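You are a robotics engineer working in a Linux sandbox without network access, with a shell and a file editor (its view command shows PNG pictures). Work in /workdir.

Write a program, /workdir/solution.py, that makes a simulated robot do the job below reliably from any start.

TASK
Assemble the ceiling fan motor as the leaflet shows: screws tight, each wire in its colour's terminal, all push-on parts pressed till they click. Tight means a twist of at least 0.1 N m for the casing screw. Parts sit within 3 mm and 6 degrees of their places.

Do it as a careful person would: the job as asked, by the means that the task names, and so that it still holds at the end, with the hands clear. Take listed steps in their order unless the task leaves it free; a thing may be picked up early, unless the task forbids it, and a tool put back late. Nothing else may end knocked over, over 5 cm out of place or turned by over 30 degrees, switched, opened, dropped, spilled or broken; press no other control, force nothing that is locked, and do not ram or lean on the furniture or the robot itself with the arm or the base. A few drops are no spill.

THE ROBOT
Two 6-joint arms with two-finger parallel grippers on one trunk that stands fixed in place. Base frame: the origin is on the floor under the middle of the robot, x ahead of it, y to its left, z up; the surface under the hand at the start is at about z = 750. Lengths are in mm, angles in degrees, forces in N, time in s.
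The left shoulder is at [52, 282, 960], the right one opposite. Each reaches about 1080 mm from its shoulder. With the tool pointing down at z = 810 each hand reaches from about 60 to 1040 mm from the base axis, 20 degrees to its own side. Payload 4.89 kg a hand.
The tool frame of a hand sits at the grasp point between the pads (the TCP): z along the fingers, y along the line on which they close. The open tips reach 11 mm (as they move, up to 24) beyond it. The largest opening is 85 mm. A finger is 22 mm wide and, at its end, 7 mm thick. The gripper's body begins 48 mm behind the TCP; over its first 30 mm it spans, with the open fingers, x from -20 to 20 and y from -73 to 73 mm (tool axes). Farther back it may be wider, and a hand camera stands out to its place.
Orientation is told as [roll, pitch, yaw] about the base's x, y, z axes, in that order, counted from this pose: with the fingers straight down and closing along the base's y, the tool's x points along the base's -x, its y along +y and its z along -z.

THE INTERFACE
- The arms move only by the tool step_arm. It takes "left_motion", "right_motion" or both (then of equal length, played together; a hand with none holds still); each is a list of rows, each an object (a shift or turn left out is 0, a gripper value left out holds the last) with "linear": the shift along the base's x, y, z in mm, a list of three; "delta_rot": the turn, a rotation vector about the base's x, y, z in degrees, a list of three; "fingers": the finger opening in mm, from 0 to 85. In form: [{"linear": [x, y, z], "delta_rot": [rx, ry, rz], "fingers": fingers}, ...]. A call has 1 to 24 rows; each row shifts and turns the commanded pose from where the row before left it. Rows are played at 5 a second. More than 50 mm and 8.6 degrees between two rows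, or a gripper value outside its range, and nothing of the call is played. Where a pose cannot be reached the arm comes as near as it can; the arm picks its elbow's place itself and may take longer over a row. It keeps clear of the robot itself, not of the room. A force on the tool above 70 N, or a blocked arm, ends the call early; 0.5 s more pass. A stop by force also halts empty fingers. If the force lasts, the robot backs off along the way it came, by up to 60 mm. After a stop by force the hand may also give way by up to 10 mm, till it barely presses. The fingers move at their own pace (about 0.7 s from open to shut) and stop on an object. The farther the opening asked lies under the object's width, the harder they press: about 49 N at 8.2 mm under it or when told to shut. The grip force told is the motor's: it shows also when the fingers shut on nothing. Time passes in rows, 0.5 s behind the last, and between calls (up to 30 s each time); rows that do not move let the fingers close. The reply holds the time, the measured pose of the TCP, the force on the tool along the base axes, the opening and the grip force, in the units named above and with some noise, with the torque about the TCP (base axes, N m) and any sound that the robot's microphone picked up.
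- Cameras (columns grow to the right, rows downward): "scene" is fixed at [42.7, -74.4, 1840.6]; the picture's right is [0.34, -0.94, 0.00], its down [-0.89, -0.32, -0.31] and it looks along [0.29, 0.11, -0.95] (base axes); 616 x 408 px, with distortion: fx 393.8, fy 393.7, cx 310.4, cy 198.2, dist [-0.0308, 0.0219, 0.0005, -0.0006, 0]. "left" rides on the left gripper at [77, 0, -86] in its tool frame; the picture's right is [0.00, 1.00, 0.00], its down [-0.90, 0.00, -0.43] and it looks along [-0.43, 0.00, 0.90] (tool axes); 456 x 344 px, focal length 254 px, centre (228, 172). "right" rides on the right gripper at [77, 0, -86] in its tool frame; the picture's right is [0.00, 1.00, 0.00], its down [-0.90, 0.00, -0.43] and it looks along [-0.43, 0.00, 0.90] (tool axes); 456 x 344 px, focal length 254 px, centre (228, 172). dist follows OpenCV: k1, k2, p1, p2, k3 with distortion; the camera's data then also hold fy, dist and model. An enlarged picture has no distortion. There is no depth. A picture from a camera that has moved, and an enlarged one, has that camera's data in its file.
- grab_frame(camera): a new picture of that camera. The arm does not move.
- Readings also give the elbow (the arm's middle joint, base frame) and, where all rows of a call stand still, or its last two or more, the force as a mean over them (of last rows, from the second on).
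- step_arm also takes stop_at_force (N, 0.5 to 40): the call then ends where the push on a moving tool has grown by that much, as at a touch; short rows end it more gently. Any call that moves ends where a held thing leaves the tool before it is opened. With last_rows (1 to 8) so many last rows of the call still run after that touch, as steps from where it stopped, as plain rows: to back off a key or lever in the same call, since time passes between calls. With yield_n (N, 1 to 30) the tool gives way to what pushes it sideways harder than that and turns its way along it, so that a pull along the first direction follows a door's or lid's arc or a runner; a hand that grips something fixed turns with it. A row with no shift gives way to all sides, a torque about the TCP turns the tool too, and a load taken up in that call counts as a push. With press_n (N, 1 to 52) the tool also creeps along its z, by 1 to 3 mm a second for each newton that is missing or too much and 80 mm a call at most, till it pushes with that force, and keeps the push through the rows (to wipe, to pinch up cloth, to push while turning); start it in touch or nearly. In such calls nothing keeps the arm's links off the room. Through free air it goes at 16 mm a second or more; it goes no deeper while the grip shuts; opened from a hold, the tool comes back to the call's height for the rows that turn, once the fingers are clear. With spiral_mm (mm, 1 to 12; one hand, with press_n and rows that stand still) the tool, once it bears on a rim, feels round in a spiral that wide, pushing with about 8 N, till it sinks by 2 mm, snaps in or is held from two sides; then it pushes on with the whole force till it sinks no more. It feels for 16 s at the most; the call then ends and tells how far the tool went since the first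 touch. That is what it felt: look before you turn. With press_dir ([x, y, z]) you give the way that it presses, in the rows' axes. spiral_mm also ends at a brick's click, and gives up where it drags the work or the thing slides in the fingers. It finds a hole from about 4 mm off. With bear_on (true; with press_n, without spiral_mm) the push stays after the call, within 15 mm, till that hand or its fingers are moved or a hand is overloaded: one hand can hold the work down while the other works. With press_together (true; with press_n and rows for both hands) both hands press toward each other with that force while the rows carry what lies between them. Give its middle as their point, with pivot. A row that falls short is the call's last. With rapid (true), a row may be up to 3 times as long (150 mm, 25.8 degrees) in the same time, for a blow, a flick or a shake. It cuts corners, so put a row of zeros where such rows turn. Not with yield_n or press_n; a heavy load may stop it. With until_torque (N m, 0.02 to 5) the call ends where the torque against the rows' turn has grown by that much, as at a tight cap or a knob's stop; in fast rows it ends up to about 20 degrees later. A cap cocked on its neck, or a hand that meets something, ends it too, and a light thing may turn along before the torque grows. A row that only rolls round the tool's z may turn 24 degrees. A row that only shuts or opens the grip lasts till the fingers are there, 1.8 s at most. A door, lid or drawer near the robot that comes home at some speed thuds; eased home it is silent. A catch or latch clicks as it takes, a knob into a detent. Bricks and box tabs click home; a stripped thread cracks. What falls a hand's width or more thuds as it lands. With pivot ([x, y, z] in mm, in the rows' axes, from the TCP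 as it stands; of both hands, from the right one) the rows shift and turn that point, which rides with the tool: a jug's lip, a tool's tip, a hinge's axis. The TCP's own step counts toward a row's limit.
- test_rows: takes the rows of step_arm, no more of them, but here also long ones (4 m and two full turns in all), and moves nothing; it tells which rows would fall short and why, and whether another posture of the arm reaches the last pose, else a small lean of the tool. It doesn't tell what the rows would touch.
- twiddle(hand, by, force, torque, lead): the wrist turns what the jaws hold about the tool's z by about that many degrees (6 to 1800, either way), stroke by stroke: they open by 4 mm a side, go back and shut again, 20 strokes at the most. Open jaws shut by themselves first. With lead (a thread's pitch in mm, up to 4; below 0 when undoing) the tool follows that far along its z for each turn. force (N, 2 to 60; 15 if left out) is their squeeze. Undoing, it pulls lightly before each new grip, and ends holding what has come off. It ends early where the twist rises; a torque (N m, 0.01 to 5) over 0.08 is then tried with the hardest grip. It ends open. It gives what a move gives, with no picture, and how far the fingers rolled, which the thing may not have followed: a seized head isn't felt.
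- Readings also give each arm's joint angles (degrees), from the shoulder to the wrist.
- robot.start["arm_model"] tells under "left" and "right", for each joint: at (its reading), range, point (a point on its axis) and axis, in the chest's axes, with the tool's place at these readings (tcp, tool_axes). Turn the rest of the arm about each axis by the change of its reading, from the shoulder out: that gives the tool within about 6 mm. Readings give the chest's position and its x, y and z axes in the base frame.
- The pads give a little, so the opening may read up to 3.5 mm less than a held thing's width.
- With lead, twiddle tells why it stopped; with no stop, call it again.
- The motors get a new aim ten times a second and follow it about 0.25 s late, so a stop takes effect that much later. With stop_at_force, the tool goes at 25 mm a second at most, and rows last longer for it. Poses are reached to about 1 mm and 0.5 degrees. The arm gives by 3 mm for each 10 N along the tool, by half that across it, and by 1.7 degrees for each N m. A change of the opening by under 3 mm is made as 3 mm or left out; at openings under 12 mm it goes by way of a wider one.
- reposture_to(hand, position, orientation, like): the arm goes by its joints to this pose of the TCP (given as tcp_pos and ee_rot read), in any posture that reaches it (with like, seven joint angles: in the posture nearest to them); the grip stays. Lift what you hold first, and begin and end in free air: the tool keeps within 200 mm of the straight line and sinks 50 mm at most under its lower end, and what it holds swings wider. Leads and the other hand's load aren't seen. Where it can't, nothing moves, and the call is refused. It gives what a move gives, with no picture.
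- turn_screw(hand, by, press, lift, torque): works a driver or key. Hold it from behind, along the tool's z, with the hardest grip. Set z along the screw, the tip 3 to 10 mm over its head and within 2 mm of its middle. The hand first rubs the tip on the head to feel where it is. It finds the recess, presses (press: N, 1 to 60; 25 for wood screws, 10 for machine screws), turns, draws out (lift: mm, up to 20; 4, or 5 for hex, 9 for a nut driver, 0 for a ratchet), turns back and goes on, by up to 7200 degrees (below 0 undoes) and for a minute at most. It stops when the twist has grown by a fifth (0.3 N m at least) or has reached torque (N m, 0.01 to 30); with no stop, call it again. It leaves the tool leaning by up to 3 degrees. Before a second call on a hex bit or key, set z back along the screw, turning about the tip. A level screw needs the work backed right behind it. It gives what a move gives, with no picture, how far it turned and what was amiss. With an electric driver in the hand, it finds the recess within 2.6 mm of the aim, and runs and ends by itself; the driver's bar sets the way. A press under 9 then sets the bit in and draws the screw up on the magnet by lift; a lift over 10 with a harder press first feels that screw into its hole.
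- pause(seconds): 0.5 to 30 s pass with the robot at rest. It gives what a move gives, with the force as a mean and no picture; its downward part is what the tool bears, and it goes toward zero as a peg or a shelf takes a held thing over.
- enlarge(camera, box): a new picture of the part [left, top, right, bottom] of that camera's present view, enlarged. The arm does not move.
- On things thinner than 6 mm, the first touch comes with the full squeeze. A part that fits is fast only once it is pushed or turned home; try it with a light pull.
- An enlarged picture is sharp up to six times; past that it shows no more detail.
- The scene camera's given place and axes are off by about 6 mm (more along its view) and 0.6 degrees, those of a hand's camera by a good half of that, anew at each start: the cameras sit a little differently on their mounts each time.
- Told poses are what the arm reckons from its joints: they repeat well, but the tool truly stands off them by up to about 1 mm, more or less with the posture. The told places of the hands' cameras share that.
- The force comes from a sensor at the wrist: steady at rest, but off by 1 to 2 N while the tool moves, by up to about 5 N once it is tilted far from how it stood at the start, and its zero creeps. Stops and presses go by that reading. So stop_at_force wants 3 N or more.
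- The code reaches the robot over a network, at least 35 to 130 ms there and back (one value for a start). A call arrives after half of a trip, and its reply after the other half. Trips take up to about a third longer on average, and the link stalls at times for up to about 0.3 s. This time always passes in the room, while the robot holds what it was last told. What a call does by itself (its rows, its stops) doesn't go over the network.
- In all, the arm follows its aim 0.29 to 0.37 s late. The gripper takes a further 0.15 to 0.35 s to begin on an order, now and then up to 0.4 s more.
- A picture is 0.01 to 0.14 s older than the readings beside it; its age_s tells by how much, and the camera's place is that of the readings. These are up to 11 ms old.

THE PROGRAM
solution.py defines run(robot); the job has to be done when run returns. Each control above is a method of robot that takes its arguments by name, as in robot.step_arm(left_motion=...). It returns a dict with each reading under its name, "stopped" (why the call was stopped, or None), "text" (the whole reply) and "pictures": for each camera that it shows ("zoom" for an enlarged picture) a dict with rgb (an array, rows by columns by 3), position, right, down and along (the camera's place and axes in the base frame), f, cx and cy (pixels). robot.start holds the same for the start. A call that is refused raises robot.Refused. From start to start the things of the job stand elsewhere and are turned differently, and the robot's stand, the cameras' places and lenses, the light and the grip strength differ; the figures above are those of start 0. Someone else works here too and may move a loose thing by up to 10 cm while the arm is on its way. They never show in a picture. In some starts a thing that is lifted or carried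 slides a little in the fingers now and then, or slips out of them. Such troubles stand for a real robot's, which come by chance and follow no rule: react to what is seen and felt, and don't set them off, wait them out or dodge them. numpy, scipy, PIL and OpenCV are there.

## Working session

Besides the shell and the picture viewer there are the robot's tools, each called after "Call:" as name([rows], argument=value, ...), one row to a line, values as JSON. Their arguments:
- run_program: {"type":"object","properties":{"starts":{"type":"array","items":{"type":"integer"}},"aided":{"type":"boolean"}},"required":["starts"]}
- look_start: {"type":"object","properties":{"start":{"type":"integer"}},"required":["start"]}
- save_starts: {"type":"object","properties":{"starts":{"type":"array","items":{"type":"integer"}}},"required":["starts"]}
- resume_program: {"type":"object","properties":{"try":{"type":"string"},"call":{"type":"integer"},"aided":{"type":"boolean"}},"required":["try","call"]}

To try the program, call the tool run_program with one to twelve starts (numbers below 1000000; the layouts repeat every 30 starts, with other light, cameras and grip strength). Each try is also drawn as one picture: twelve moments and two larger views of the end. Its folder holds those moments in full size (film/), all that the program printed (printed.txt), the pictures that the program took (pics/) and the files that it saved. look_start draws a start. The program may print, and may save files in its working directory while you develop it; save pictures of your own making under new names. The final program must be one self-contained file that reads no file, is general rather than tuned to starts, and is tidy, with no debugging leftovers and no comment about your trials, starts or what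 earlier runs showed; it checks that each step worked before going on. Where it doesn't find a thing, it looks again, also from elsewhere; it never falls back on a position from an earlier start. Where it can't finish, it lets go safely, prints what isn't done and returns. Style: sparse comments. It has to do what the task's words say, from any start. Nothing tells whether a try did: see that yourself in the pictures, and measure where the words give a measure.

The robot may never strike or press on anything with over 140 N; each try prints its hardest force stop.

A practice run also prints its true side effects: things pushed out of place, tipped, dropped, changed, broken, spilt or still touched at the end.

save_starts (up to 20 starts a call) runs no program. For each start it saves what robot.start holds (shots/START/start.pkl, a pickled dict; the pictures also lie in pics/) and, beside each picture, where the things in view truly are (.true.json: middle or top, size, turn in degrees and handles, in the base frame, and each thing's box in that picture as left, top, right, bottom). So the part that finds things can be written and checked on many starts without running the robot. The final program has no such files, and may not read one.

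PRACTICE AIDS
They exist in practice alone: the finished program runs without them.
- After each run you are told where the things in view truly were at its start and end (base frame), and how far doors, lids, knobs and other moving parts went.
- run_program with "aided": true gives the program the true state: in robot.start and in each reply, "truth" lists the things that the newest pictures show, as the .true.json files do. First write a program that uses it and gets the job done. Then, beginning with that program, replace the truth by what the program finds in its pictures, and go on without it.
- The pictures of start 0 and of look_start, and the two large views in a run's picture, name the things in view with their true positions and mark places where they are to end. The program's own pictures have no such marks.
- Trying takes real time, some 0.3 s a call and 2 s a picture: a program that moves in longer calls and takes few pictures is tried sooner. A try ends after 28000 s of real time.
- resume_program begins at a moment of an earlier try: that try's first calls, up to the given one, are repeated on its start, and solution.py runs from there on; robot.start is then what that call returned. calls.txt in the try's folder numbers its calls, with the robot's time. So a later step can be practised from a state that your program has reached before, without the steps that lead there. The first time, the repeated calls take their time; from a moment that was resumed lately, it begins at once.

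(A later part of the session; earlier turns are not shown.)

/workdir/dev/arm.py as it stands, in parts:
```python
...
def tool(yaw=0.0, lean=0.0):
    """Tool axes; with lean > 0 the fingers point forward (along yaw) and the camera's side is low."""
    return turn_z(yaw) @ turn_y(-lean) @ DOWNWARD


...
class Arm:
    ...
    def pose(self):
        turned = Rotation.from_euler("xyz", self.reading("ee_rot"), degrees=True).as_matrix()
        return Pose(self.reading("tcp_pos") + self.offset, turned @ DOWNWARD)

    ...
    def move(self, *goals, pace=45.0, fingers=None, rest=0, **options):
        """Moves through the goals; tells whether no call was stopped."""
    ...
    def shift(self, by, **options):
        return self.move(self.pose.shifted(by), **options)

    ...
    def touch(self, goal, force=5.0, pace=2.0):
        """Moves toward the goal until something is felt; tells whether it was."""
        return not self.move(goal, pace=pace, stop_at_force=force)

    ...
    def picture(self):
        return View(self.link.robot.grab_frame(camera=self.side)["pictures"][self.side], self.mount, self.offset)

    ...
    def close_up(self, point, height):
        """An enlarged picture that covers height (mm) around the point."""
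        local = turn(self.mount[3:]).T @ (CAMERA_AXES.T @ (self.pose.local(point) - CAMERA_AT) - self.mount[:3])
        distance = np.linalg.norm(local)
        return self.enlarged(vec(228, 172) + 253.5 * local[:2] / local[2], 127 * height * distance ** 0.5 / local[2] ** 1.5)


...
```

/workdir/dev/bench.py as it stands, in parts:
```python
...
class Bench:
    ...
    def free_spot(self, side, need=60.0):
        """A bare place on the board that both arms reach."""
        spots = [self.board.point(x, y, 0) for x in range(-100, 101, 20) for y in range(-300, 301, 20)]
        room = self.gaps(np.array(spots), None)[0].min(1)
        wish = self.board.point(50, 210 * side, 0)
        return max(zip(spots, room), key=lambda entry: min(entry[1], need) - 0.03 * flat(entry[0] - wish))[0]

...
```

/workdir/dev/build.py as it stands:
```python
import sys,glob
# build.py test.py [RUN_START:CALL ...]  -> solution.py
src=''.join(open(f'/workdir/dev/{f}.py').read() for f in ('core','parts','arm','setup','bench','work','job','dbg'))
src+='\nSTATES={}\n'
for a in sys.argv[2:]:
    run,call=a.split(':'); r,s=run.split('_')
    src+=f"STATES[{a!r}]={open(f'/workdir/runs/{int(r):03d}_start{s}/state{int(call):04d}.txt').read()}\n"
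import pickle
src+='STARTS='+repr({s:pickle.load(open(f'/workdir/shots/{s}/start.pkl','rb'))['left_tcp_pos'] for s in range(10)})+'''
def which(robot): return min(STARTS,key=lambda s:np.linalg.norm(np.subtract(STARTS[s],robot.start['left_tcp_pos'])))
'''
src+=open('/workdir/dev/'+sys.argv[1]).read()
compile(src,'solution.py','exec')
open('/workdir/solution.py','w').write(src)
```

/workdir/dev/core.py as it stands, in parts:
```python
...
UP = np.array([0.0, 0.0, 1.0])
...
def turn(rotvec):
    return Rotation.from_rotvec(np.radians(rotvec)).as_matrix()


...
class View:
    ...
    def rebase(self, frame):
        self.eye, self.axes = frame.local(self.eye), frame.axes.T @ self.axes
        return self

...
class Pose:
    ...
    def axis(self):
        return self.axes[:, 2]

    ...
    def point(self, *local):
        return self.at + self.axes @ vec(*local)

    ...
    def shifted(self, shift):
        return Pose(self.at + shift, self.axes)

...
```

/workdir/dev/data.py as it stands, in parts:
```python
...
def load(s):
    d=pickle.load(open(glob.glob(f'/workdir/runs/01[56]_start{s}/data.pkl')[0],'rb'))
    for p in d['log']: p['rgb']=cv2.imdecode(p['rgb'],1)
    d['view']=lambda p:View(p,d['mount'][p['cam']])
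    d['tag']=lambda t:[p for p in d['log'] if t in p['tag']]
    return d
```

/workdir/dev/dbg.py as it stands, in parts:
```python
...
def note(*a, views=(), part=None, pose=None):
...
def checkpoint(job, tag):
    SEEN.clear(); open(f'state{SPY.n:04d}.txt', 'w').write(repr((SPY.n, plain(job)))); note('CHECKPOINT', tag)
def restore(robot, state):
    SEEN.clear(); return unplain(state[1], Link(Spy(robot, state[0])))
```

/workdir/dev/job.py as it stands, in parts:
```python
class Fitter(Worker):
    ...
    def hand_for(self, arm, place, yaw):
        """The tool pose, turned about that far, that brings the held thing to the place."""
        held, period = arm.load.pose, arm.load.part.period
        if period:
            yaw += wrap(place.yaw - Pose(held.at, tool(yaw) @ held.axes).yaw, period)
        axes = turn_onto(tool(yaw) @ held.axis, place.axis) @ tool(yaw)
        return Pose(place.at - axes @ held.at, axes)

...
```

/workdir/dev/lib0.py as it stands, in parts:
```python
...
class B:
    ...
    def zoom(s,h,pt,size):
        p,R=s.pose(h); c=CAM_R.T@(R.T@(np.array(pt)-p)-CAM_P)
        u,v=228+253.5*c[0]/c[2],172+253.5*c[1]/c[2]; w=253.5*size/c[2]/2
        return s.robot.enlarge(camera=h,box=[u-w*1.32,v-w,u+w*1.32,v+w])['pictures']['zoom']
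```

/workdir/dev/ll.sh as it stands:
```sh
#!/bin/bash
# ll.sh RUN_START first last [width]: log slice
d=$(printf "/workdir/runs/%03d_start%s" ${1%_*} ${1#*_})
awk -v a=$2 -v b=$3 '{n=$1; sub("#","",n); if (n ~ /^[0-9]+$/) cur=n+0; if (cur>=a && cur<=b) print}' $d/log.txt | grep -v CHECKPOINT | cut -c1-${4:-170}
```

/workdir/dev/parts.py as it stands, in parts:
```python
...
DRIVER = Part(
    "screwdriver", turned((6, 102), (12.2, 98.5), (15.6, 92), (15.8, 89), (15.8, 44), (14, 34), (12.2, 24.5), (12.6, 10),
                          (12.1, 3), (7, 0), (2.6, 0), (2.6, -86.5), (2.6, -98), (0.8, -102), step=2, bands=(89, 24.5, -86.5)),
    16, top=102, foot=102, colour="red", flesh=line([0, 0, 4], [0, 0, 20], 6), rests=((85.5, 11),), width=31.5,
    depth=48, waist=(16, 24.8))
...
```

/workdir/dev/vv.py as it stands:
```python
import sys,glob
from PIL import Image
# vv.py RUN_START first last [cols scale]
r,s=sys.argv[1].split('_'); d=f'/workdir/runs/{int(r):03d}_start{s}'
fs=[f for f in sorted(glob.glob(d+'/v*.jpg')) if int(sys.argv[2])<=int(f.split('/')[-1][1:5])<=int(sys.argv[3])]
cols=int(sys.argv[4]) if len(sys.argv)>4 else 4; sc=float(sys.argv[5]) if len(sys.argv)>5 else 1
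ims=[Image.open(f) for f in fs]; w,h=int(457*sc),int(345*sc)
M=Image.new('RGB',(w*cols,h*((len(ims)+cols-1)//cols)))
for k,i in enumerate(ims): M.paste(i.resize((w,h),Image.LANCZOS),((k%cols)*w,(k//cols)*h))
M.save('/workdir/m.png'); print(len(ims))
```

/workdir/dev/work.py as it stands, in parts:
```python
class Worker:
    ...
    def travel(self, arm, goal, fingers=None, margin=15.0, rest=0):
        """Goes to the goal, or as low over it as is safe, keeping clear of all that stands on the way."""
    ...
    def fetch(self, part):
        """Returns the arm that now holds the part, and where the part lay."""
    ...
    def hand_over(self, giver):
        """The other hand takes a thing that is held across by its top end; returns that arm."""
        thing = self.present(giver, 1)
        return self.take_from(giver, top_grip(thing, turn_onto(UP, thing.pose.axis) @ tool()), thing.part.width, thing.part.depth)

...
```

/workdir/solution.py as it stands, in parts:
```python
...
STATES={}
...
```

```bash
cd /workdir; dev/ll.sh 20_3 450 600 230; python3 dev/vv.py 20_3 450 999 4 1; grep -n "turn_screw" runs/020_start3/calls.txt
```

```text
  451 L12  p[651.4,-41.1,1007.9] r[0.1,0.6,-0.1] F[0.4,0.4,-0.2] T[-0.08,0.03,0.0] op29.6 
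#452 t729 in hand screwdriver <-1.2,0.0,77.3 t179.5 b15 y118.0> <-1.0,-1.5,77.9 t179.2 b55 y-161.8> 0.60
   truth red screwdriver [652,-47,930] z[827,1033] tilt 85 yaw -87
  453 L2  p[650.9,-40.4,1007.7] r[0.5,0.2,-0.1] F[0.2,0.1,-0.8] T[-0.02,0.02,-0.01] op29.6 
  454 L2  p[651.5,-41.0,1008.3] r[0.8,0.6,-0.1] F[0.2,0.1,-1.3] T[-0.04,0.01,-0.02] op29.6 
#455 t731 tip [651.4,-41.2,828.4]
   truth red screwdriver [652,-46,930] z[827,1033] tilt 86 yaw -87
  456 L3  p[652.1,-40.2,992.2] r[0.8,0.6,-0.1] F[-0.2,0.2,-0.5] T[-0.05,-0.04,-0.01] op29.6 
#456 t733 miss [-0.5,-0.8,-0.3]
  457 L2  p[651.2,-40.9,991.7] r[0.8,0.6,-0.1] F[0.2,0.4,-0.5] T[-0.07,0.01,-0.01] op29.6 
#457 t734 miss [0.4,-0.1,0.2]
#458 t734 tip [651.1,-41.1,811.8]
   truth red screwdriver [652,-45,914] z[811,1017] tilt 86 yaw -87
  459 Lturn_screw by=4000 press=10 lift=4 torque=0.25 p[651.6,-41.6,986.2] r[0.1,0.3,-158.6] F[0.4,0.6,-1.1] T[-0.11,0.05,-0.02] op29.1 turned: 967.0
#460 t795 tip [649.9,-39.7,806.3]
   truth red screwdriver [649,-38,908] z[805,1011] tilt 86 yaw 117
  461 Lturn_screw by=4000 press=10 lift=4 torque=0.25 p[651.8,-43.5,983.8] r[-0.6,0.5,-139.0] F[-0.3,0.2,-1.1] T[-0.05,-0.05,-0.02] op29.1 turned: 911.0
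#462 t849 tip [648.6,-40.2,804.0]
   truth red screwdriver [648,-40,906] z[803,1008] tilt 86 yaw 130
  463 Lturn_screw by=4000 press=10 lift=4 torque=0.25 p[652.4,-43.1,977.1] r[0.9,0.3,37.3] F[-0.5,0.3,-0.3] T[0.01,-0.01,-0.31] op29.1 turned: 370.0 stopped: the twist has grown
#464 t877 tip [653.0,-42.5,797.2]
   truth red screwdriver [655,-45,899] z[797,1002] tilt 87 yaw -49
  465 L2  p[652.5,-42.7,997.6] r[0.9,0.3,37.8] F[-0.1,0.1,-1.2] T[-0.04,0.0,-0.01] op29.1 
  467 L10  p[521.4,35.4,1007.7] r[0.9,0.8,-0.3] F[0.8,-0.2,-1.2] T[0.0,0.09,0.0] op29.1 
#468 t881 in hand screwdriver <-1.0,-1.5,77.9 t179.2 b55 y-161.8> <-1.8,-0.8,79.5 t178.0 b17 y122.7> 0.59
   truth red screwdriver [521,33,930] z[827,1033] tilt 87 yaw -98
  469 L2  p[520.8,36.3,1008.4] r[0.1,1.5,0.2] F[0.2,-0.2,-1.1] T[0.0,0.01,-0.02] op29.1 
  470 L2  p[520.9,34.6,1007.3] r[0.5,1.9,-0.3] F[0.4,0.5,-1.2] T[-0.11,0.04,-0.01] op29.1 
#471 t883 tip [520.0,34.3,825.8]
   truth red screwdriver [520,31,929] z[826,1032] tilt 87 yaw -116
  472 L3  p[522.7,34.9,993.5] r[0.9,2.3,0.2] F[0.4,0.5,-0.6] T[-0.09,0.05,0.0] op29.1 
#472 t885 miss [0.1,-0.8,-0.0]
  473 L2  p[523.6,34.1,993.3] r[0.9,2.3,0.2] F[0.5,0.1,-0.7] T[-0.03,0.06,0.0] op29.1 
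#473 t886 miss [-0.8,-0.0,0.2]
  474 L2  p[522.2,33.8,993.7] r[0.9,2.3,0.2] F[0.2,0.4,-0.7] T[-0.09,0.01,0.0] op29.1 
#474 t887 miss [0.6,0.3,-0.2]
#475 t887 tip [520.1,34.8,812.2]
   truth red screwdriver [520,31,916] z[813,1019] tilt 87 yaw -124
  476 Lturn_screw by=4000 press=10 lift=4 torque=0.25 p[520.7,32.7,976.7] r[-0.2,3.3,-36.7] F[-0.5,0.4,-1.6] T[-0.08,-0.06,0.0] op29.1 turned: 0.0 stopped: the bit has found no recess
#477 t950 tip [515.0,33.9,795.3]
   truth red screwdriver [515,31,899] z[795,1002] tilt 86 yaw -166
  478 L2  p[520.4,32.9,997.1] r[-0.2,3.3,-36.7] F[0.2,0.1,-1.4] T[-0.03,0.01,-0.02] op29.1 
  480 L8  p[521.0,-116.0,1010.1] r[0.6,1.9,0.1] F[0.0,0.1,-1.2] T[-0.05,0.0,-0.01] op29.1 
#481 t954 in hand screwdriver <-1.8,-0.8,79.5 t178.0 b17 y122.7> <-1.5,-0.6,79.4 t178.1 b16 y119.2> 0.70
   truth red screwdriver [519,-119,932] z[829,1035] tilt 87 yaw -121
#482 t954 tip [519.6,-115.6,828.7]
   truth red screwdriver [519,-119,932] z[829,1035] tilt 87 yaw -121
  483 L3  p[521.0,-116.1,993.2] r[0.7,1.9,0.1] F[0.2,0.3,-0.2] T[-0.07,0.01,-0.01] op29.1 
#483 t955 miss [0.4,-0.3,0.2]
#484 t955 tip [519.6,-115.4,811.8]
   truth red screwdriver [519,-119,915] z[812,1018] tilt 87 yaw -121
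  485 Lturn_screw by=4000 press=10 lift=4 torque=0.25 p[520.8,-104.5,981.8] r[-0.7,-1.4,-165.4] F[0.0,-0.2,-1.9] T[0.01,-0.01,-0.02] op29.1 turned: 615.0 stopped: it turns freely and follows no thread
#486 t1006 tip [511.1,-103.2,800.6]
   truth red screwdriver [517,-100,904] z[801,1007] tilt 86 yaw 125
  487 L2  p[520.8,-104.2,1001.4] r[-0.7,-1.4,-165.4] F[0.6,0.2,-1.9] T[-0.05,0.07,-0.02] op29.1 
  488 L24  p[607.3,-275.7,962.3] r[-44.4,0.7,-1.9] F[0.3,-0.1,0.1] T[0.09,-0.02,-0.02] op29.1 
  489 L1  p[607.4,-275.7,962.2] r[-44.3,0.7,-2.0] F[0.5,0.1,0.3] T[0.1,0.0,-0.04] op29.1 
#490 t1013 in hand screwdriver <-1.5,-0.6,79.4 t178.1 b16 y119.2> <-1.3,-0.2,79.9 t178.3 b5 y97.9> 0.69
   truth red screwdriver [606,-333,909] z[829,989] tilt 42 yaw -93
#490 t1013 handover <606.0,-331.6,905.2 t44.4 b90 y87.1> <605.8,-329.9,926.8 t140.3 b89 y89.2>
  491 R16  f=39 p[605.8,-360.6,962.4] r[-0.1,-39.9,89.5] F[0.2,1.9,-0.4] T[-0.17,-0.05,0.05] op38.7 
  492 R2  p[605.6,-360.6,963.5] r[0.0,-39.8,89.4] F[0.1,1.7,-0.4] T[-0.16,-0.05,0.04] op38.7 
  493 R2  p[605.4,-359.3,962.6] r[-0.1,-39.8,89.4] F[0.0,1.4,-0.8] T[-0.09,-0.07,0.03] op38.7 
  494 R24 stop_at_force=5.0 p[605.6,-330.9,926.7] r[0.0,-39.8,89.4] F[-0.4,2.1,-0.2] T[-0.22,-0.09,0.01] op38.7 
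  495 R1  f=0 p[605.6,-330.9,926.7] r[0.0,-39.8,89.4] F[-0.4,1.6,0.2] T[-0.15,-0.08,0.0] op27.2 
  496 R1  p[605.6,-330.9,926.7] r[0.0,-39.8,89.4] F[-0.7,1.7,0.4] T[0.0,-0.1,0.04] op27.2 
  497 L1  f=41 p[606.8,-275.3,961.9] r[-44.3,0.7,-1.5] F[0.8,0.4,1.3] T[0.02,0.03,-0.07] op41.3 
  498 L5  p[609.0,-223.5,1014.7] r[-44.5,0.6,-1.9] F[0.9,-0.1,0.7] T[0.02,0.03,-0.09] op41.3 
  499 L18  p[430.1,359.8,1440.0] r[-0.2,0.2,0.3] F[-0.1,-0.1,-0.3] T[0.0,-0.03,-0.01] op41.3 
#500 t1035 in hand screwdriver <14.7,-0.5,15.9 t95.8 b180 y-2.6> <14.4,-0.5,14.9 t94.8 b180 y-2.5> 0.44
   truth red screwdriver [606,-333,909] z[829,989] tilt 42 yaw -92
#500 t1035 FAILED the screwdriver sits badly in the fingers
#501 t1035 view
#502 t1035 view
18
459:459 795.2 s turn_screw
461:461 849.0 s turn_screw
463:463 876.7 s turn_screw
476:476 949.9 s turn_screw
485:485 1005.7 s turn_screw
```

View /workdir/m.png

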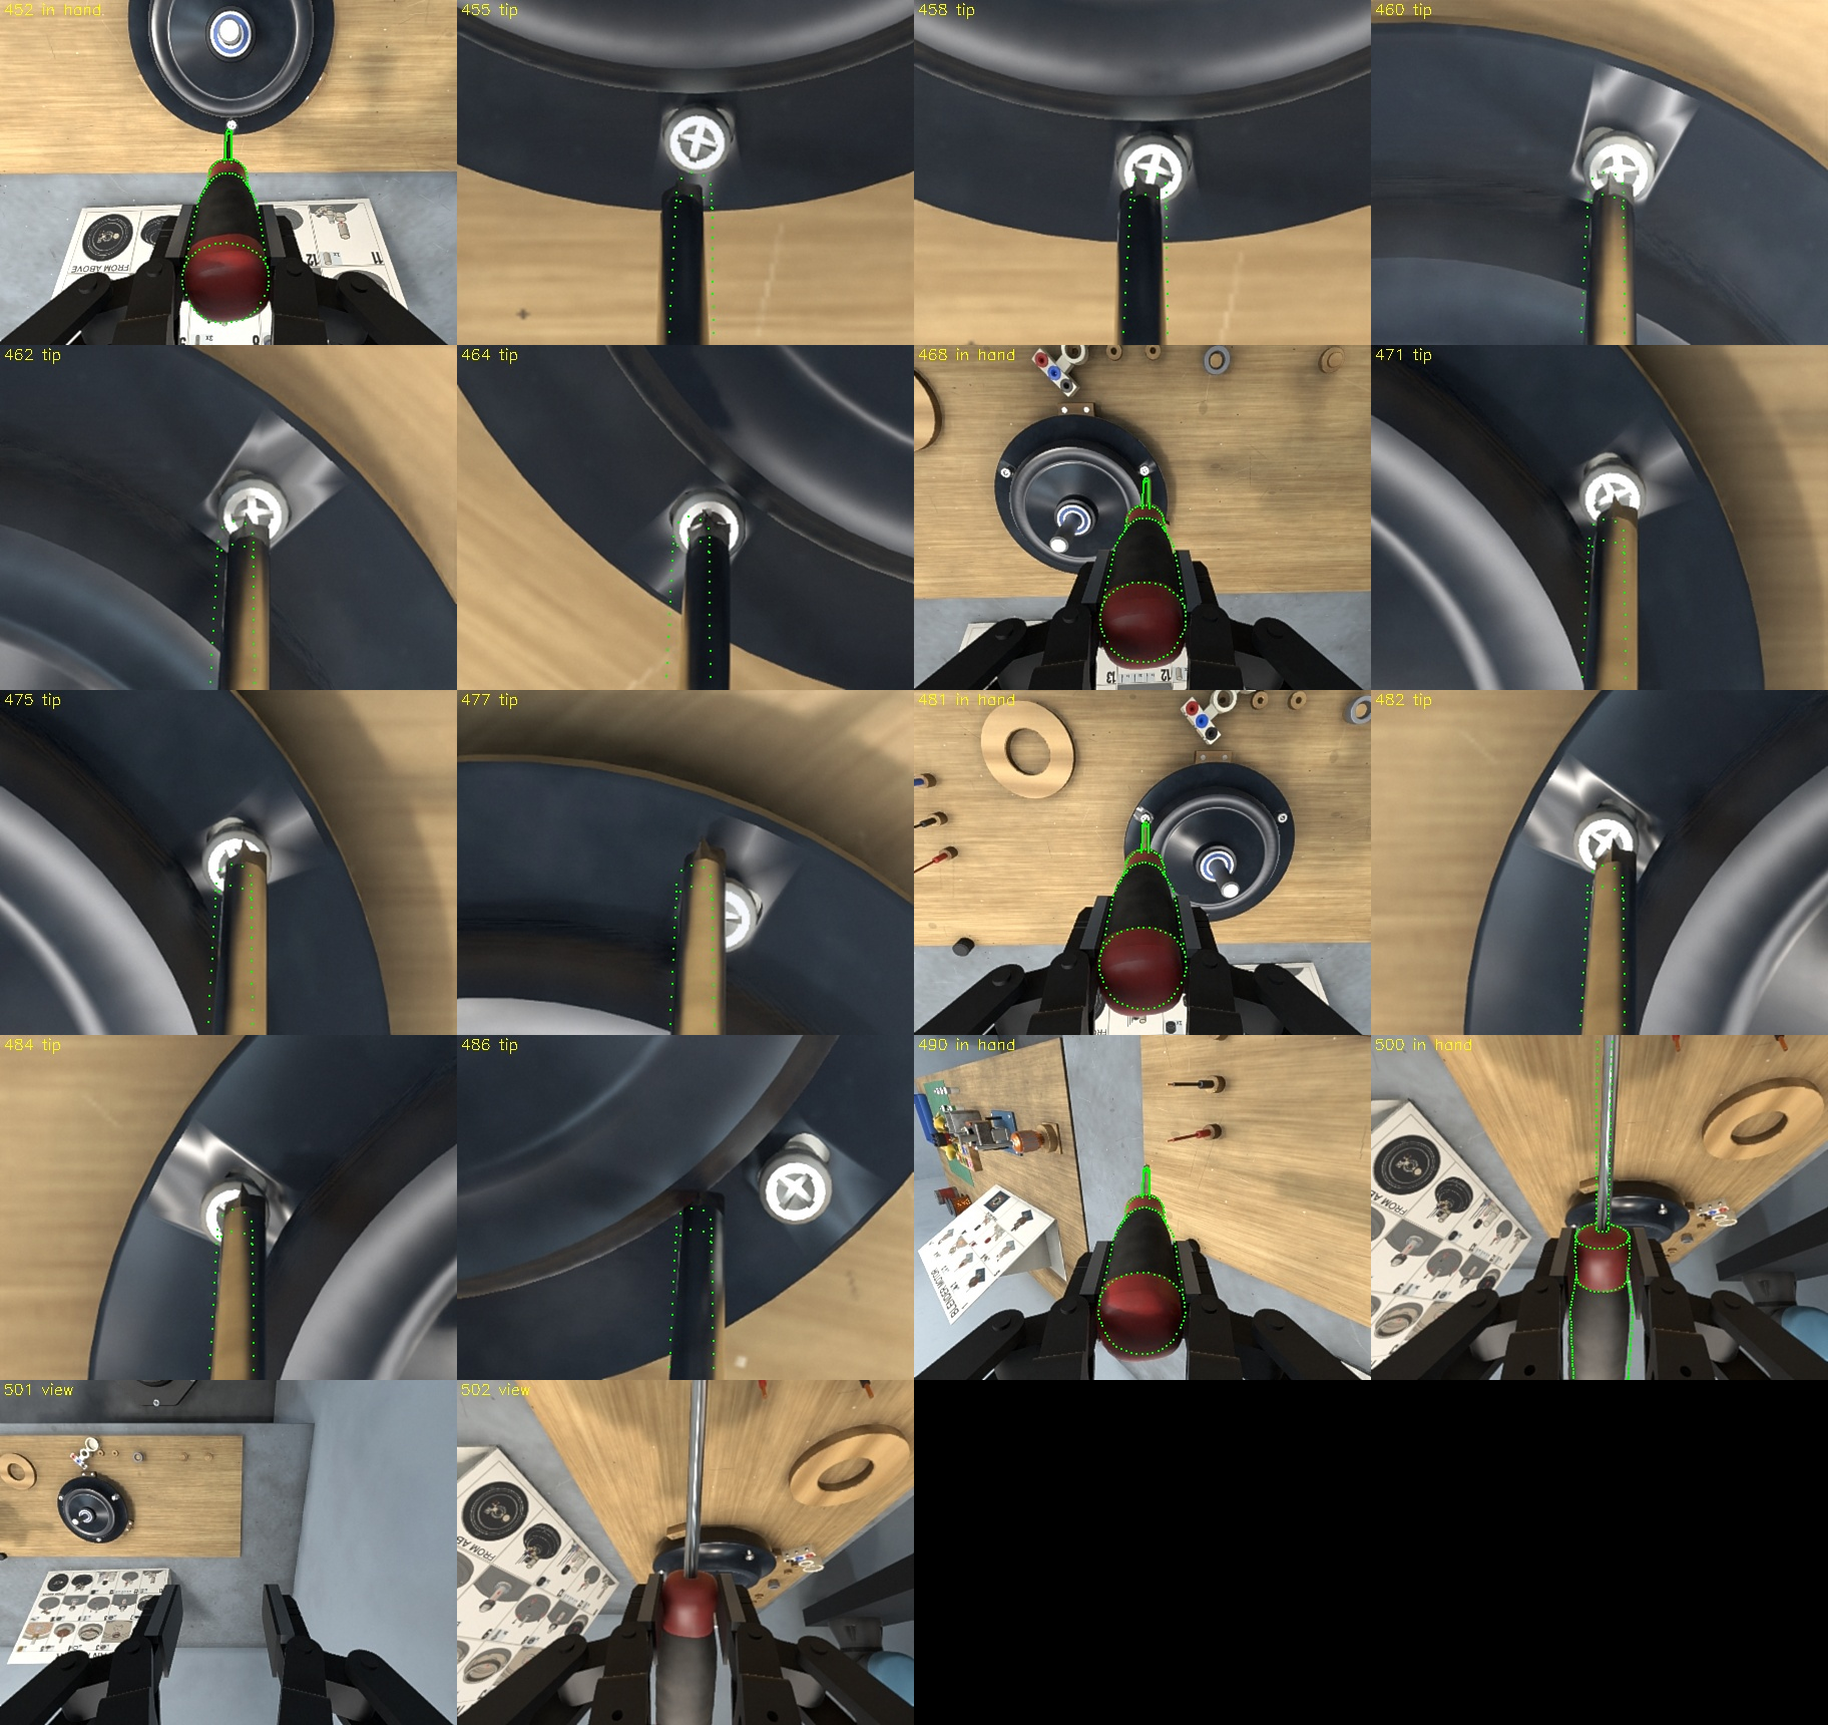

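```bash
cd /workdir
ls runs/002_start0/pics runs/003_start7/pics runs/004_start7/pics | head -70; ls *.png
```

```text
runs/002_start0/pics:
000_left.json
000_left.png
000_right.json
000_right.png
000_scene.json
000_scene.png
001_zoom.json
001_zoom.png
002_zoom.json
002_zoom.png
003_zoom.json
003_zoom.png
004_zoom.json
004_zoom.png
005_zoom.json
005_zoom.png
006_zoom.json
006_zoom.png
007_zoom.json
007_zoom.png

runs/003_start7/pics:
000_left.json
000_left.png
000_right.json
000_right.png
000_scene.json
000_scene.png
002_scene.json
002_scene.png
003_zoom.json
003_zoom.png
004_zoom.json
004_zoom.png
005_zoom.json
005_zoom.png
006_zoom.json
006_zoom.png
007_zoom.json
007_zoom.png
008_zoom.json
008_zoom.png
009_zoom.json
009_zoom.png
010_zoom.json
010_zoom.png
011_zoom.json
011_zoom.png

runs/004_start7/pics:
000_left.json
000_left.png
000_right.json
000_right.png
000_scene.json
000_scene.png
002_zoom.json
002_zoom.png
003_zoom.json
003_zoom.png
004_zoom.json
004_zoom.png
005_zoom.json
005_zoom.png
006_zoom.json
006_zoom.png
007_zoom.json
007_zoom.png
m.png
m2.png
```

```bash
cd /workdir; python3 - <<'EOF'
from PIL import Image
import glob
fs=sorted(glob.glob('runs/004_start7/pics/*zoom.png'))
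ims=[Image.open(f) for f in fs]; print([i.size for i in ims])
w,h=ims[0].size
M=Image.new('RGB',(w*3,h*2))
for k,i in enumerate(ims[:6]): M.paste(i,((k%3)*w,(k//3)*h))
M.save('m.png')
EOF
```

```text
[(616, 411), (616, 411), (616, 411), (616, 411), (616, 411), (616, 411)]
```

View /workdir/m.png

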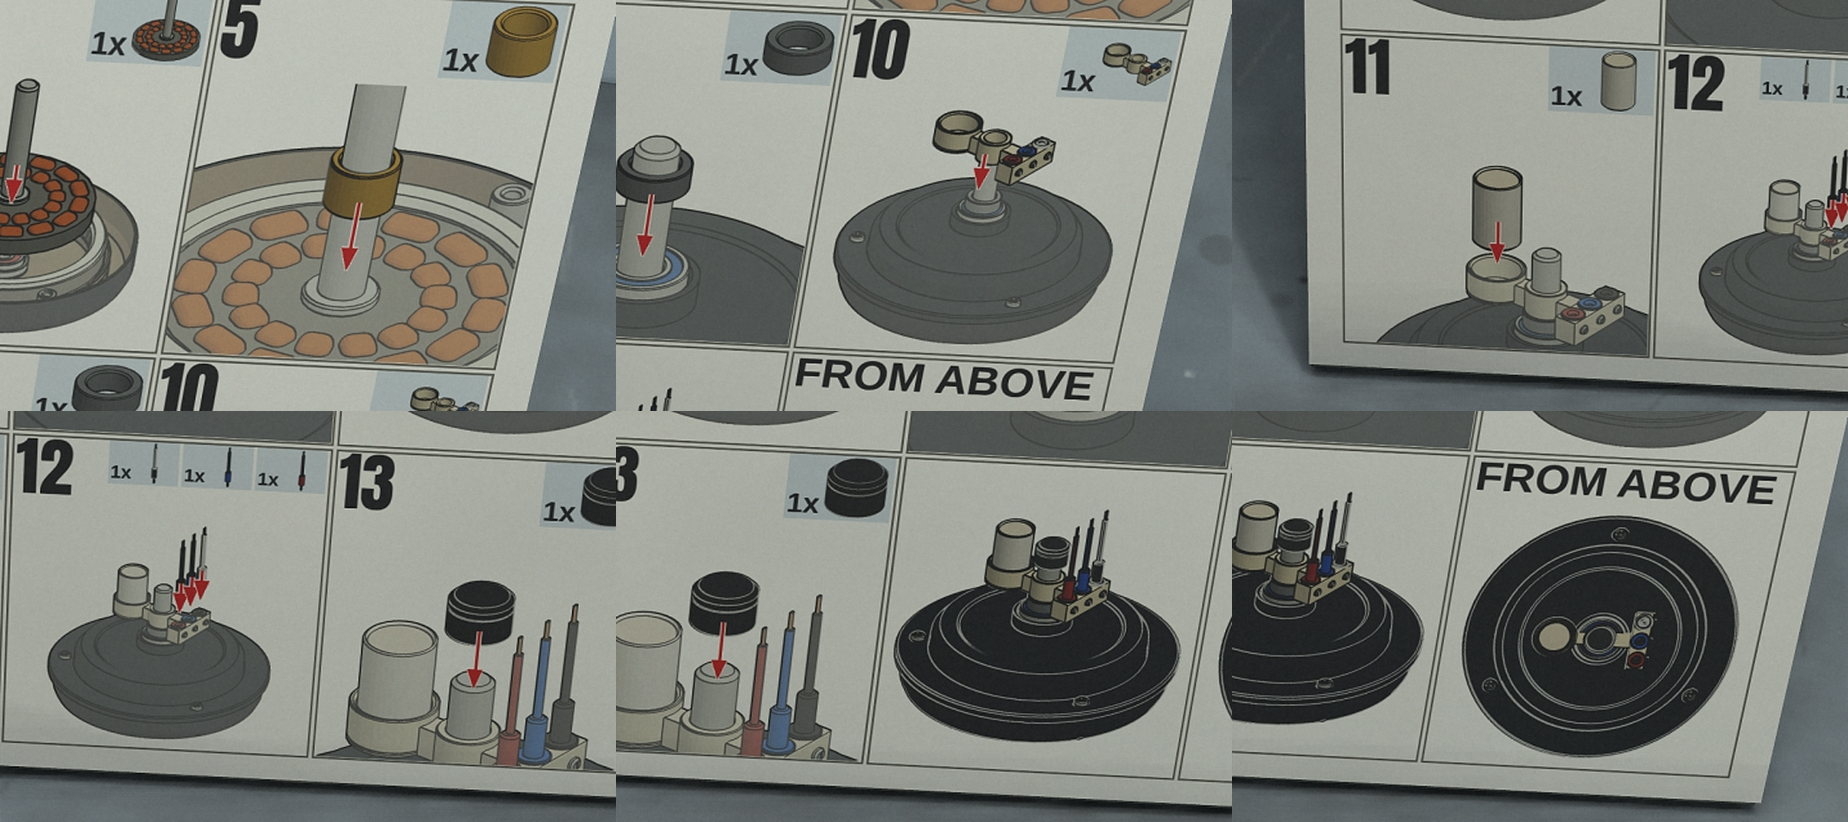

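```bash
cd /workdir; cat > dev/x4.py <<'EOF'


def run(robot):
    import traceback
    key = min(STATES, key=lambda k: abs(ORIG[k] - robot.start['t']))
    j = restore(robot, STATES[key]); S = j.casing
    try:
        giver, lay = j.fetch(DRIVER); held = giver.load.pose
        arm = j.hand_over(giver); checkpoint(j, 'driver')
        spot = j.bench.free_spot(1)
        hand = j.hand_for(arm, Pose(spot + 102 * UP), 0)
        j.travel(arm, hand, rest=1)
        arm.touch(hand.shifted(-8 * UP), 4)
        note('touch', arm.pose, arm.pose.at[2] - spot[2], arm.load.pose.point(0, 0, -102))
        for h in (0, 25):
            arm.shift(h * UP, rest=2)
            tip = (arm.pose @ arm.load.pose).point(0, 0, -102)
            note('tip', arm.pose, views=[arm.close_up(tip, 50).rebase(arm.pose)], part=DRIVER, pose=arm.load.pose)
        j.travel(arm, Pose(S.at + [40, 60, 330], tool()), rest=1)
        tip = (arm.pose @ arm.load.pose).point(0, 0, -102)
        giver.move(Pose(tip + [-30, -330, 150], tool()), fingers=85)
        giver.move(Pose(tip + [0, -170, 60], turn([60, 0, 0]) @ tool(-90)), rest=1)
        for roll in (0, 90, -90, -90):
            if roll: arm.roll(roll)
            tip = (arm.pose @ arm.load.pose).point(0, 0, -102)
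            note('side', arm.pose, views=[giver.close_up(tip, 50).rebase(arm.pose)], part=DRIVER, pose=arm.load.pose)
    except Exception as e:
        print(traceback.format_exc()); note('FAILED', e)
        for arm in j.arms: note('view', views=[arm.picture()])
ORIG = {'18_3:423': 673.5}
EOF
python3 dev/build.py x4.py 18_3:423
```

```text
(no output)
```

Call:
resume_program(try="018_start3", call=423)

```text
start 3: the program ran to its end; ended at 748 s after 40 calls; force stops 0; side effects: fan driver is still touched; picture: runs/021_start3/film.png
truly, at the start (base frame, mm): fan rotor middle [624.0, -255.0, 773.0], turned -90.0 degrees; wound stator middle [454.0, -245.0, 828.0], turned -70.0 degrees; brass spacer middle [473.0, 131.0, 770.0], turned 174.0 degrees; upper fan casing middle [618.0, 313.0, 784.0], turned -174.0 degrees; stop collar middle [414.0, 110.0, 775.0], turned -90.0 degrees; red-sealed bearing middle [414.0, 305.0, 775.0], turned -90.0 degrees; blue-sealed bearing middle [414.0, 235.0, 775.0], turned -90.0 degrees; casing screw middle [337.0, 149.0, 754.0], turned 159.0 degrees; casing screw middle [589.0, 143.0, 766.0], turned 1.0 degrees; casing screw middle [339.0, 92.0, 754.0], turned 136.0 degrees; nylon terminal holder middle [399.0, -29.0, 771.0], turned -47.0 degrees; running capacitor middle [381.0, -439.0, 775.0], turned -26.0 degrees; red wire tail middle [574.0, -370.0, 798.0], turned -90.0 degrees; blue wire tail middle [484.0, -370.0, 798.0], turned -90.0 degrees; black wire tail middle [529.0, -370.0, 798.0], turned -90.0 degrees; rubber shaft cap middle [724.0, -391.0, 770.0], turned 170.0 degrees
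truly, at the end (base frame, mm): wound stator middle [564.0, -41.0, 829.0], turned -71.0 degrees; upper fan casing middle [565.0, -41.0, 811.0], turned 150.0 degrees; stop collar middle [414.0, 110.0, 775.0], turned -90.0 degrees; blue-sealed bearing middle [565.0, -41.0, 831.0], turned -90.0 degrees; casing screw middle [521.0, 35.0, 796.0], turned 24.0 degrees; casing screw middle [651.0, -41.0, 796.0], turned -105.0 degrees; casing screw middle [521.0, -116.0, 796.0], turned -38.0 degrees; nylon terminal holder middle [399.0, -29.0, 771.0], turned -47.0 degrees; running capacitor middle [381.0, -439.0, 775.0], turned -26.0 degrees; red wire tail middle [574.0, -370.0, 798.0], turned -90.0 degrees; blue wire tail middle [484.0, -370.0, 798.0], turned -90.0 degrees; black wire tail middle [529.0, -370.0, 798.0], turned -90.0 degrees; rubber shaft cap middle [724.0, -391.0, 770.0], turned 170.0 degrees; red screwdriver middle [599.0, 20.0, 1025.0], turned 178.0 degrees; lower fan casing middle [564.0, -41.0, 777.0], turned -90.0 degrees; fan job board middle [544.0, -40.0, 763.0], turned -90.0 degrees
```

```bash
cd /workdir; dev/ll.sh 21_3 449 600 180; python3 dev/vv.py 21_3 450 999 3 1.3
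```

```text
  449 L12 stop_at_force=4 p[602.6,160.9,942.2] r[-0.1,-0.2,-0.1] F[0.6,-0.3,-0.1] T[0.02,0.07,-0.01] op29.6 TOUCH
#449 t730 touch <602.6,160.9,942.2 t179.8 b-27 y-53.2> 180.53 [-0.5,0.4,178.7]
  450 L2  p[602.7,160.9,942.2] r[-0.1,-0.2,-0.1] F[0.6,-0.3,-0.1] T[0.01,0.08,0.0] op29.6 
#451 t731 tip <602.7,160.9,942.2 t179.8 b-27 y-53.2>
  452 L3  p[602.9,160.9,967.3] r[-0.1,-0.2,-0.2] F[0.3,0.0,-1.3] T[-0.03,0.02,-0.01] op29.6 
#453 t733 tip <602.9,160.9,967.3 t179.8 b-27 y-53.3>
  454 L9  p[604.4,20.6,1102.3] r[-0.2,0.1,0.4] F[-0.2,0.7,-1.1] T[-0.11,-0.04,-0.02] op29.6 
  455 R9  f=85 p[573.9,-309.2,1073.9] r[-0.1,0.4,0.0] F[0.0,0.6,0.7] T[-0.08,-0.01,0.02] op85.1 
  456 R15  p[605.5,-150.4,983.1] r[0.1,59.8,-89.7] F[-0.1,2.9,-2.0] T[-0.02,-0.07,0.03] op85.1 
#457 t742 side <604.3,20.8,1102.5 t179.8 b-116 y127.3>
  458 L6  p[605.1,20.4,1102.7] r[0.0,0.4,90.0] F[0.3,0.2,-0.8] T[-0.06,0.04,-0.01] op29.6 
#459 t744 side <605.1,20.4,1102.7 t179.6 b-90 y90.0>
  460 L6  p[605.1,20.4,1102.5] r[-0.1,0.5,0.5] F[0.2,0.5,-1.8] T[-0.1,0.02,0.0] op29.6 
#461 t746 side <605.1,20.4,1102.5 t179.5 b-168 y23.1>
  462 L6  p[605.2,20.5,1102.5] r[-0.2,0.4,-89.7] F[0.8,0.3,-1.1] T[-0.06,0.09,0.0] op29.6 
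#463 t748 side <605.2,20.5,1102.5 t179.6 b117 y-36.6>
6
```

View /workdir/m.png

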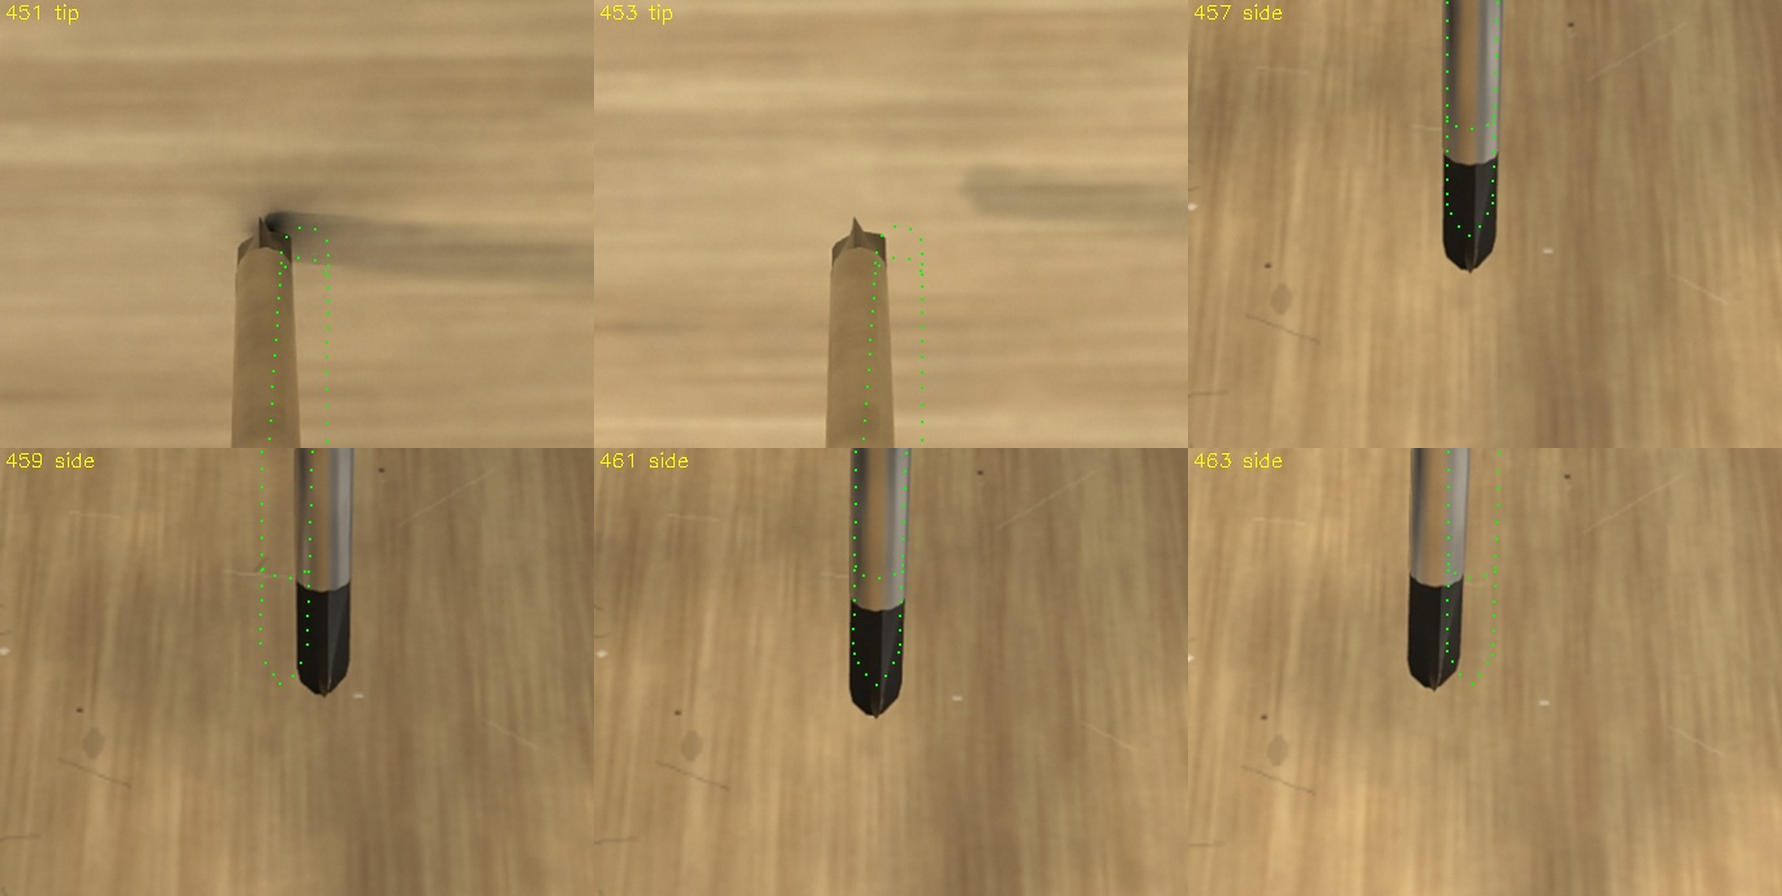

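```bash
cd /workdir
python3 - <<'EOF'
import json,glob,numpy as np
for s in range(10):
    T={}
    for f in glob.glob(f'shots/{s}/pics/*.true.json'):
        d=json.load(open(f)); d=d if isinstance(d,list) else d.get('things',d)
        for t in d: T[(t['name'],tuple(t['centre']))]=t
    c=[t for t in T.values() if 'lower' in t['name']][0]['centre']
    out=[]
    for t in T.values():
        p=np.array(t['centre'])
        d=min(np.hypot(p[0]-60,p[1]-420),np.hypot(p[0]-60,p[1]+420))
        if d<300 and p[2]<850: out.append(f"{t['name'].split()[-1]}({p[0]:.0f},{p[1]:.0f},{p[2]:.0f} t{t['tilt']} d{d:.0f})")
    print(s,c[:2],' '.join(out))
EOF
dev/ll.sh 18_1 300 340 260 | grep -v truth | tail -32
```

```text
0 [464.0, 110.0] spacer(264,418,770 t0 d204) bearing(314,455,775 t0 d256) bearing(314,385,775 t0 d256) capacitor(295,-254,775 t90 d288)
  309 L13  f=18 p[454.7,219.2,804.8] r[0.0,0.1,88.3] F[0.4,0.0,0.6] T[0.0,0.03,0.0] op17.7 head pan, tilt: [5.6, 61.9]
  310 L9 stop_at_force=5.0 p[455.3,219.3,787.5] r[0.1,0.1,88.8] F[0.3,0.0,0.8] T[-0.01,0.03,0.01] op17.7 head pan, tilt: [5.6, 61.9]
  311 L1  f=0 p[455.1,219.3,787.5] r[0.1,0.1,88.8] F[0.1,0.1,1.0] T[-0.03,0.0,0.02] op4.4 head pan, tilt: [5.6, 61.9]
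  312 L1  p[455.2,219.3,787.5] r[0.1,0.1,88.8] F[0.1,0.1,0.7] T[-0.01,0.0,0.02] op4.7 head pan, tilt: [5.6, 61.9]
  313 L5  p[455.2,219.2,812.0] r[0.1,0.1,88.8] F[-0.1,-0.1,-0.6] T[0.02,-0.04,0.0] op4.7 head pan, tilt: [5.6, 61.9]
  314 L7  p[455.3,237.9,906.0] r[0.2,39.6,90.2] F[-0.7,-1.3,0.1] T[0.16,-0.14,0.07] op4.7 head pan, tilt: [5.6, 61.9]
#315 t468 in hand screw <9.5,0.8,21.4 t95.5 b0 y175.1> <9.1,-0.3,20.1 t97.0 b0 y174.9> 0.82
#315 t468 handover <455.6,218.1,896.3 t43.4 b-90 y-95.4> <451.5,198.0,917.5 t136.6 b90 y179.8>
  316 R17  f=23 p[450.4,184.7,931.4] r[43.1,0.1,0.0] F[-1.7,1.5,-0.2] T[-0.11,-0.16,-0.19] op22.9 head pan, tilt: [5.6, 61.9]
  317 R2  p[450.5,183.6,932.3] r[43.8,-0.4,0.0] F[-2.2,1.3,-0.9] T[-0.04,-0.2,-0.25] op22.9 head pan, tilt: [5.6, 61.9]
  318 R2  p[450.5,183.6,932.3] r[43.2,0.1,0.0] F[-1.3,0.9,-0.9] T[0.01,-0.12,-0.16] op22.9 head pan, tilt: [5.6, 61.9]
  319 R11 stop_at_force=5.0 p[450.7,198.2,916.8] r[43.2,0.0,0.0] F[-1.5,0.9,-0.6] T[0.01,-0.14,-0.16] op22.9 head pan, tilt: [5.6, 61.9]
  320 R1  f=0 p[450.7,198.3,916.9] r[43.7,0.1,0.0] F[-1.6,2.3,-0.1] T[-0.06,-0.17,-0.17] op10.9 head pan, tilt: [5.6, 61.9]
  321 R1  p[450.7,198.3,916.9] r[43.7,0.1,0.0] F[-1.7,2.4,0.0] T[-0.05,-0.18,-0.2] op10.9 head pan, tilt: [5.6, 61.9]
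  322 L1  f=17 p[455.3,238.0,905.6] r[0.2,39.4,90.2] F[-0.6,-1.1,0.6] T[0.18,-0.13,0.07] op16.9 head pan, tilt: [5.6, 61.9]
  323 L5  p[454.9,285.5,964.2] r[0.2,39.5,90.2] F[-0.3,-1.1,0.9] T[0.21,-0.1,0.04] op16.9 head pan, tilt: [5.6, 61.9]
  324 L15  p[430.1,360.1,1440.3] r[-0.1,-0.1,-0.2] F[0.0,-0.1,0.1] T[0.0,-0.01,-0.01] op16.9 head pan, tilt: [5.7, 61.9]
  326 R24  p[505.6,8.8,869.1] r[-0.1,-0.1,165.1] F[0.1,0.9,0.1] T[-0.12,0.03,0.0] op10.9 head pan, tilt: [5.6, 61.9]
#327 t493 in hand screw <-4.0,-0.5,29.2 t179.8 b31 y-32.6> <-4.1,-0.8,28.9 t178.6 b114 y132.6> 0.81
  328 R2  p[505.7,9.0,869.1] r[1.2,-0.7,165.1] F[-0.3,0.3,-0.4] T[-0.04,-0.03,0.01] op10.9 head pan, tilt: [5.6, 61.9]
  329 R2  p[505.7,9.9,868.8] r[1.5,-0.5,164.6] F[-0.1,0.4,0.2] T[-0.06,0.02,0.0] op10.9 head pan, tilt: [5.6, 61.9]
  330 R22 stop_at_force=8 p[505.4,9.8,826.8] r[1.2,-0.7,165.1] F[-1.1,0.0,0.4] T[-0.06,-0.01,0.02] op10.9 head pan, tilt: [5.6, 61.9]
#330 t501 insert False -0.58 [506.5,9.5,827.8]
  331 R4 press_n=8 p[505.3,9.4,824.9] r[1.1,-0.6,165.1] F[-2.6,-0.9,7.6] T[-0.12,0.02,0.03] op10.4 head pan, tilt: [5.6, 61.9]
  332 R4 press_n=2 p[505.3,9.4,824.9] r[1.1,-0.7,165.1] F[-1.2,0.2,3.0] T[-0.07,-0.04,0.02] op10.4 head pan, tilt: [5.6, 61.9]
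#332 t504 pushed False -2.48
  333 R1  f=18 p[505.4,9.9,824.5] r[1.1,-0.7,165.1] F[0.0,0.1,0.4] T[0.0,0.01,0.03] op19.2 head pan, tilt: [5.6, 61.9]
  335 R1  p[505.4,9.6,860.3] r[1.1,-0.6,165.1] F[0.0,0.1,-0.3] T[-0.02,0.02,-0.01] op19.2 head pan, tilt: [5.6, 61.9]
  336 R24  f=85 p[503.5,-38.4,873.1] r[-0.3,0.5,-18.3] F[-0.2,0.6,-0.4] T[-0.08,0.01,-0.02] op84.8 head pan, tilt: [5.6, 61.9]
  337 R11  p[502.6,-57.1,889.4] r[-0.1,0.3,-89.7] F[-0.7,0.6,-0.5] T[-0.05,-0.08,0.0] op84.8 head pan, tilt: [5.6, 61.9]
  339 R6  f=85 p[500.9,7.8,872.7] r[0.0,-0.2,-90.2] F[0.4,0.4,0.2] T[-0.06,0.06,0.02] op84.8 head pan, tilt: [5.6, 61.9]
#340 t516 measure screw <502.3,10.8,800.9 t0.0 b0 y0.0> <502.2,9.0,793.9 t1.2 b110 y-0.0> 0.66Traceback (most recent call last):
  File "<stdin>", line 7, in <module>
IndexError: list index out of range
```

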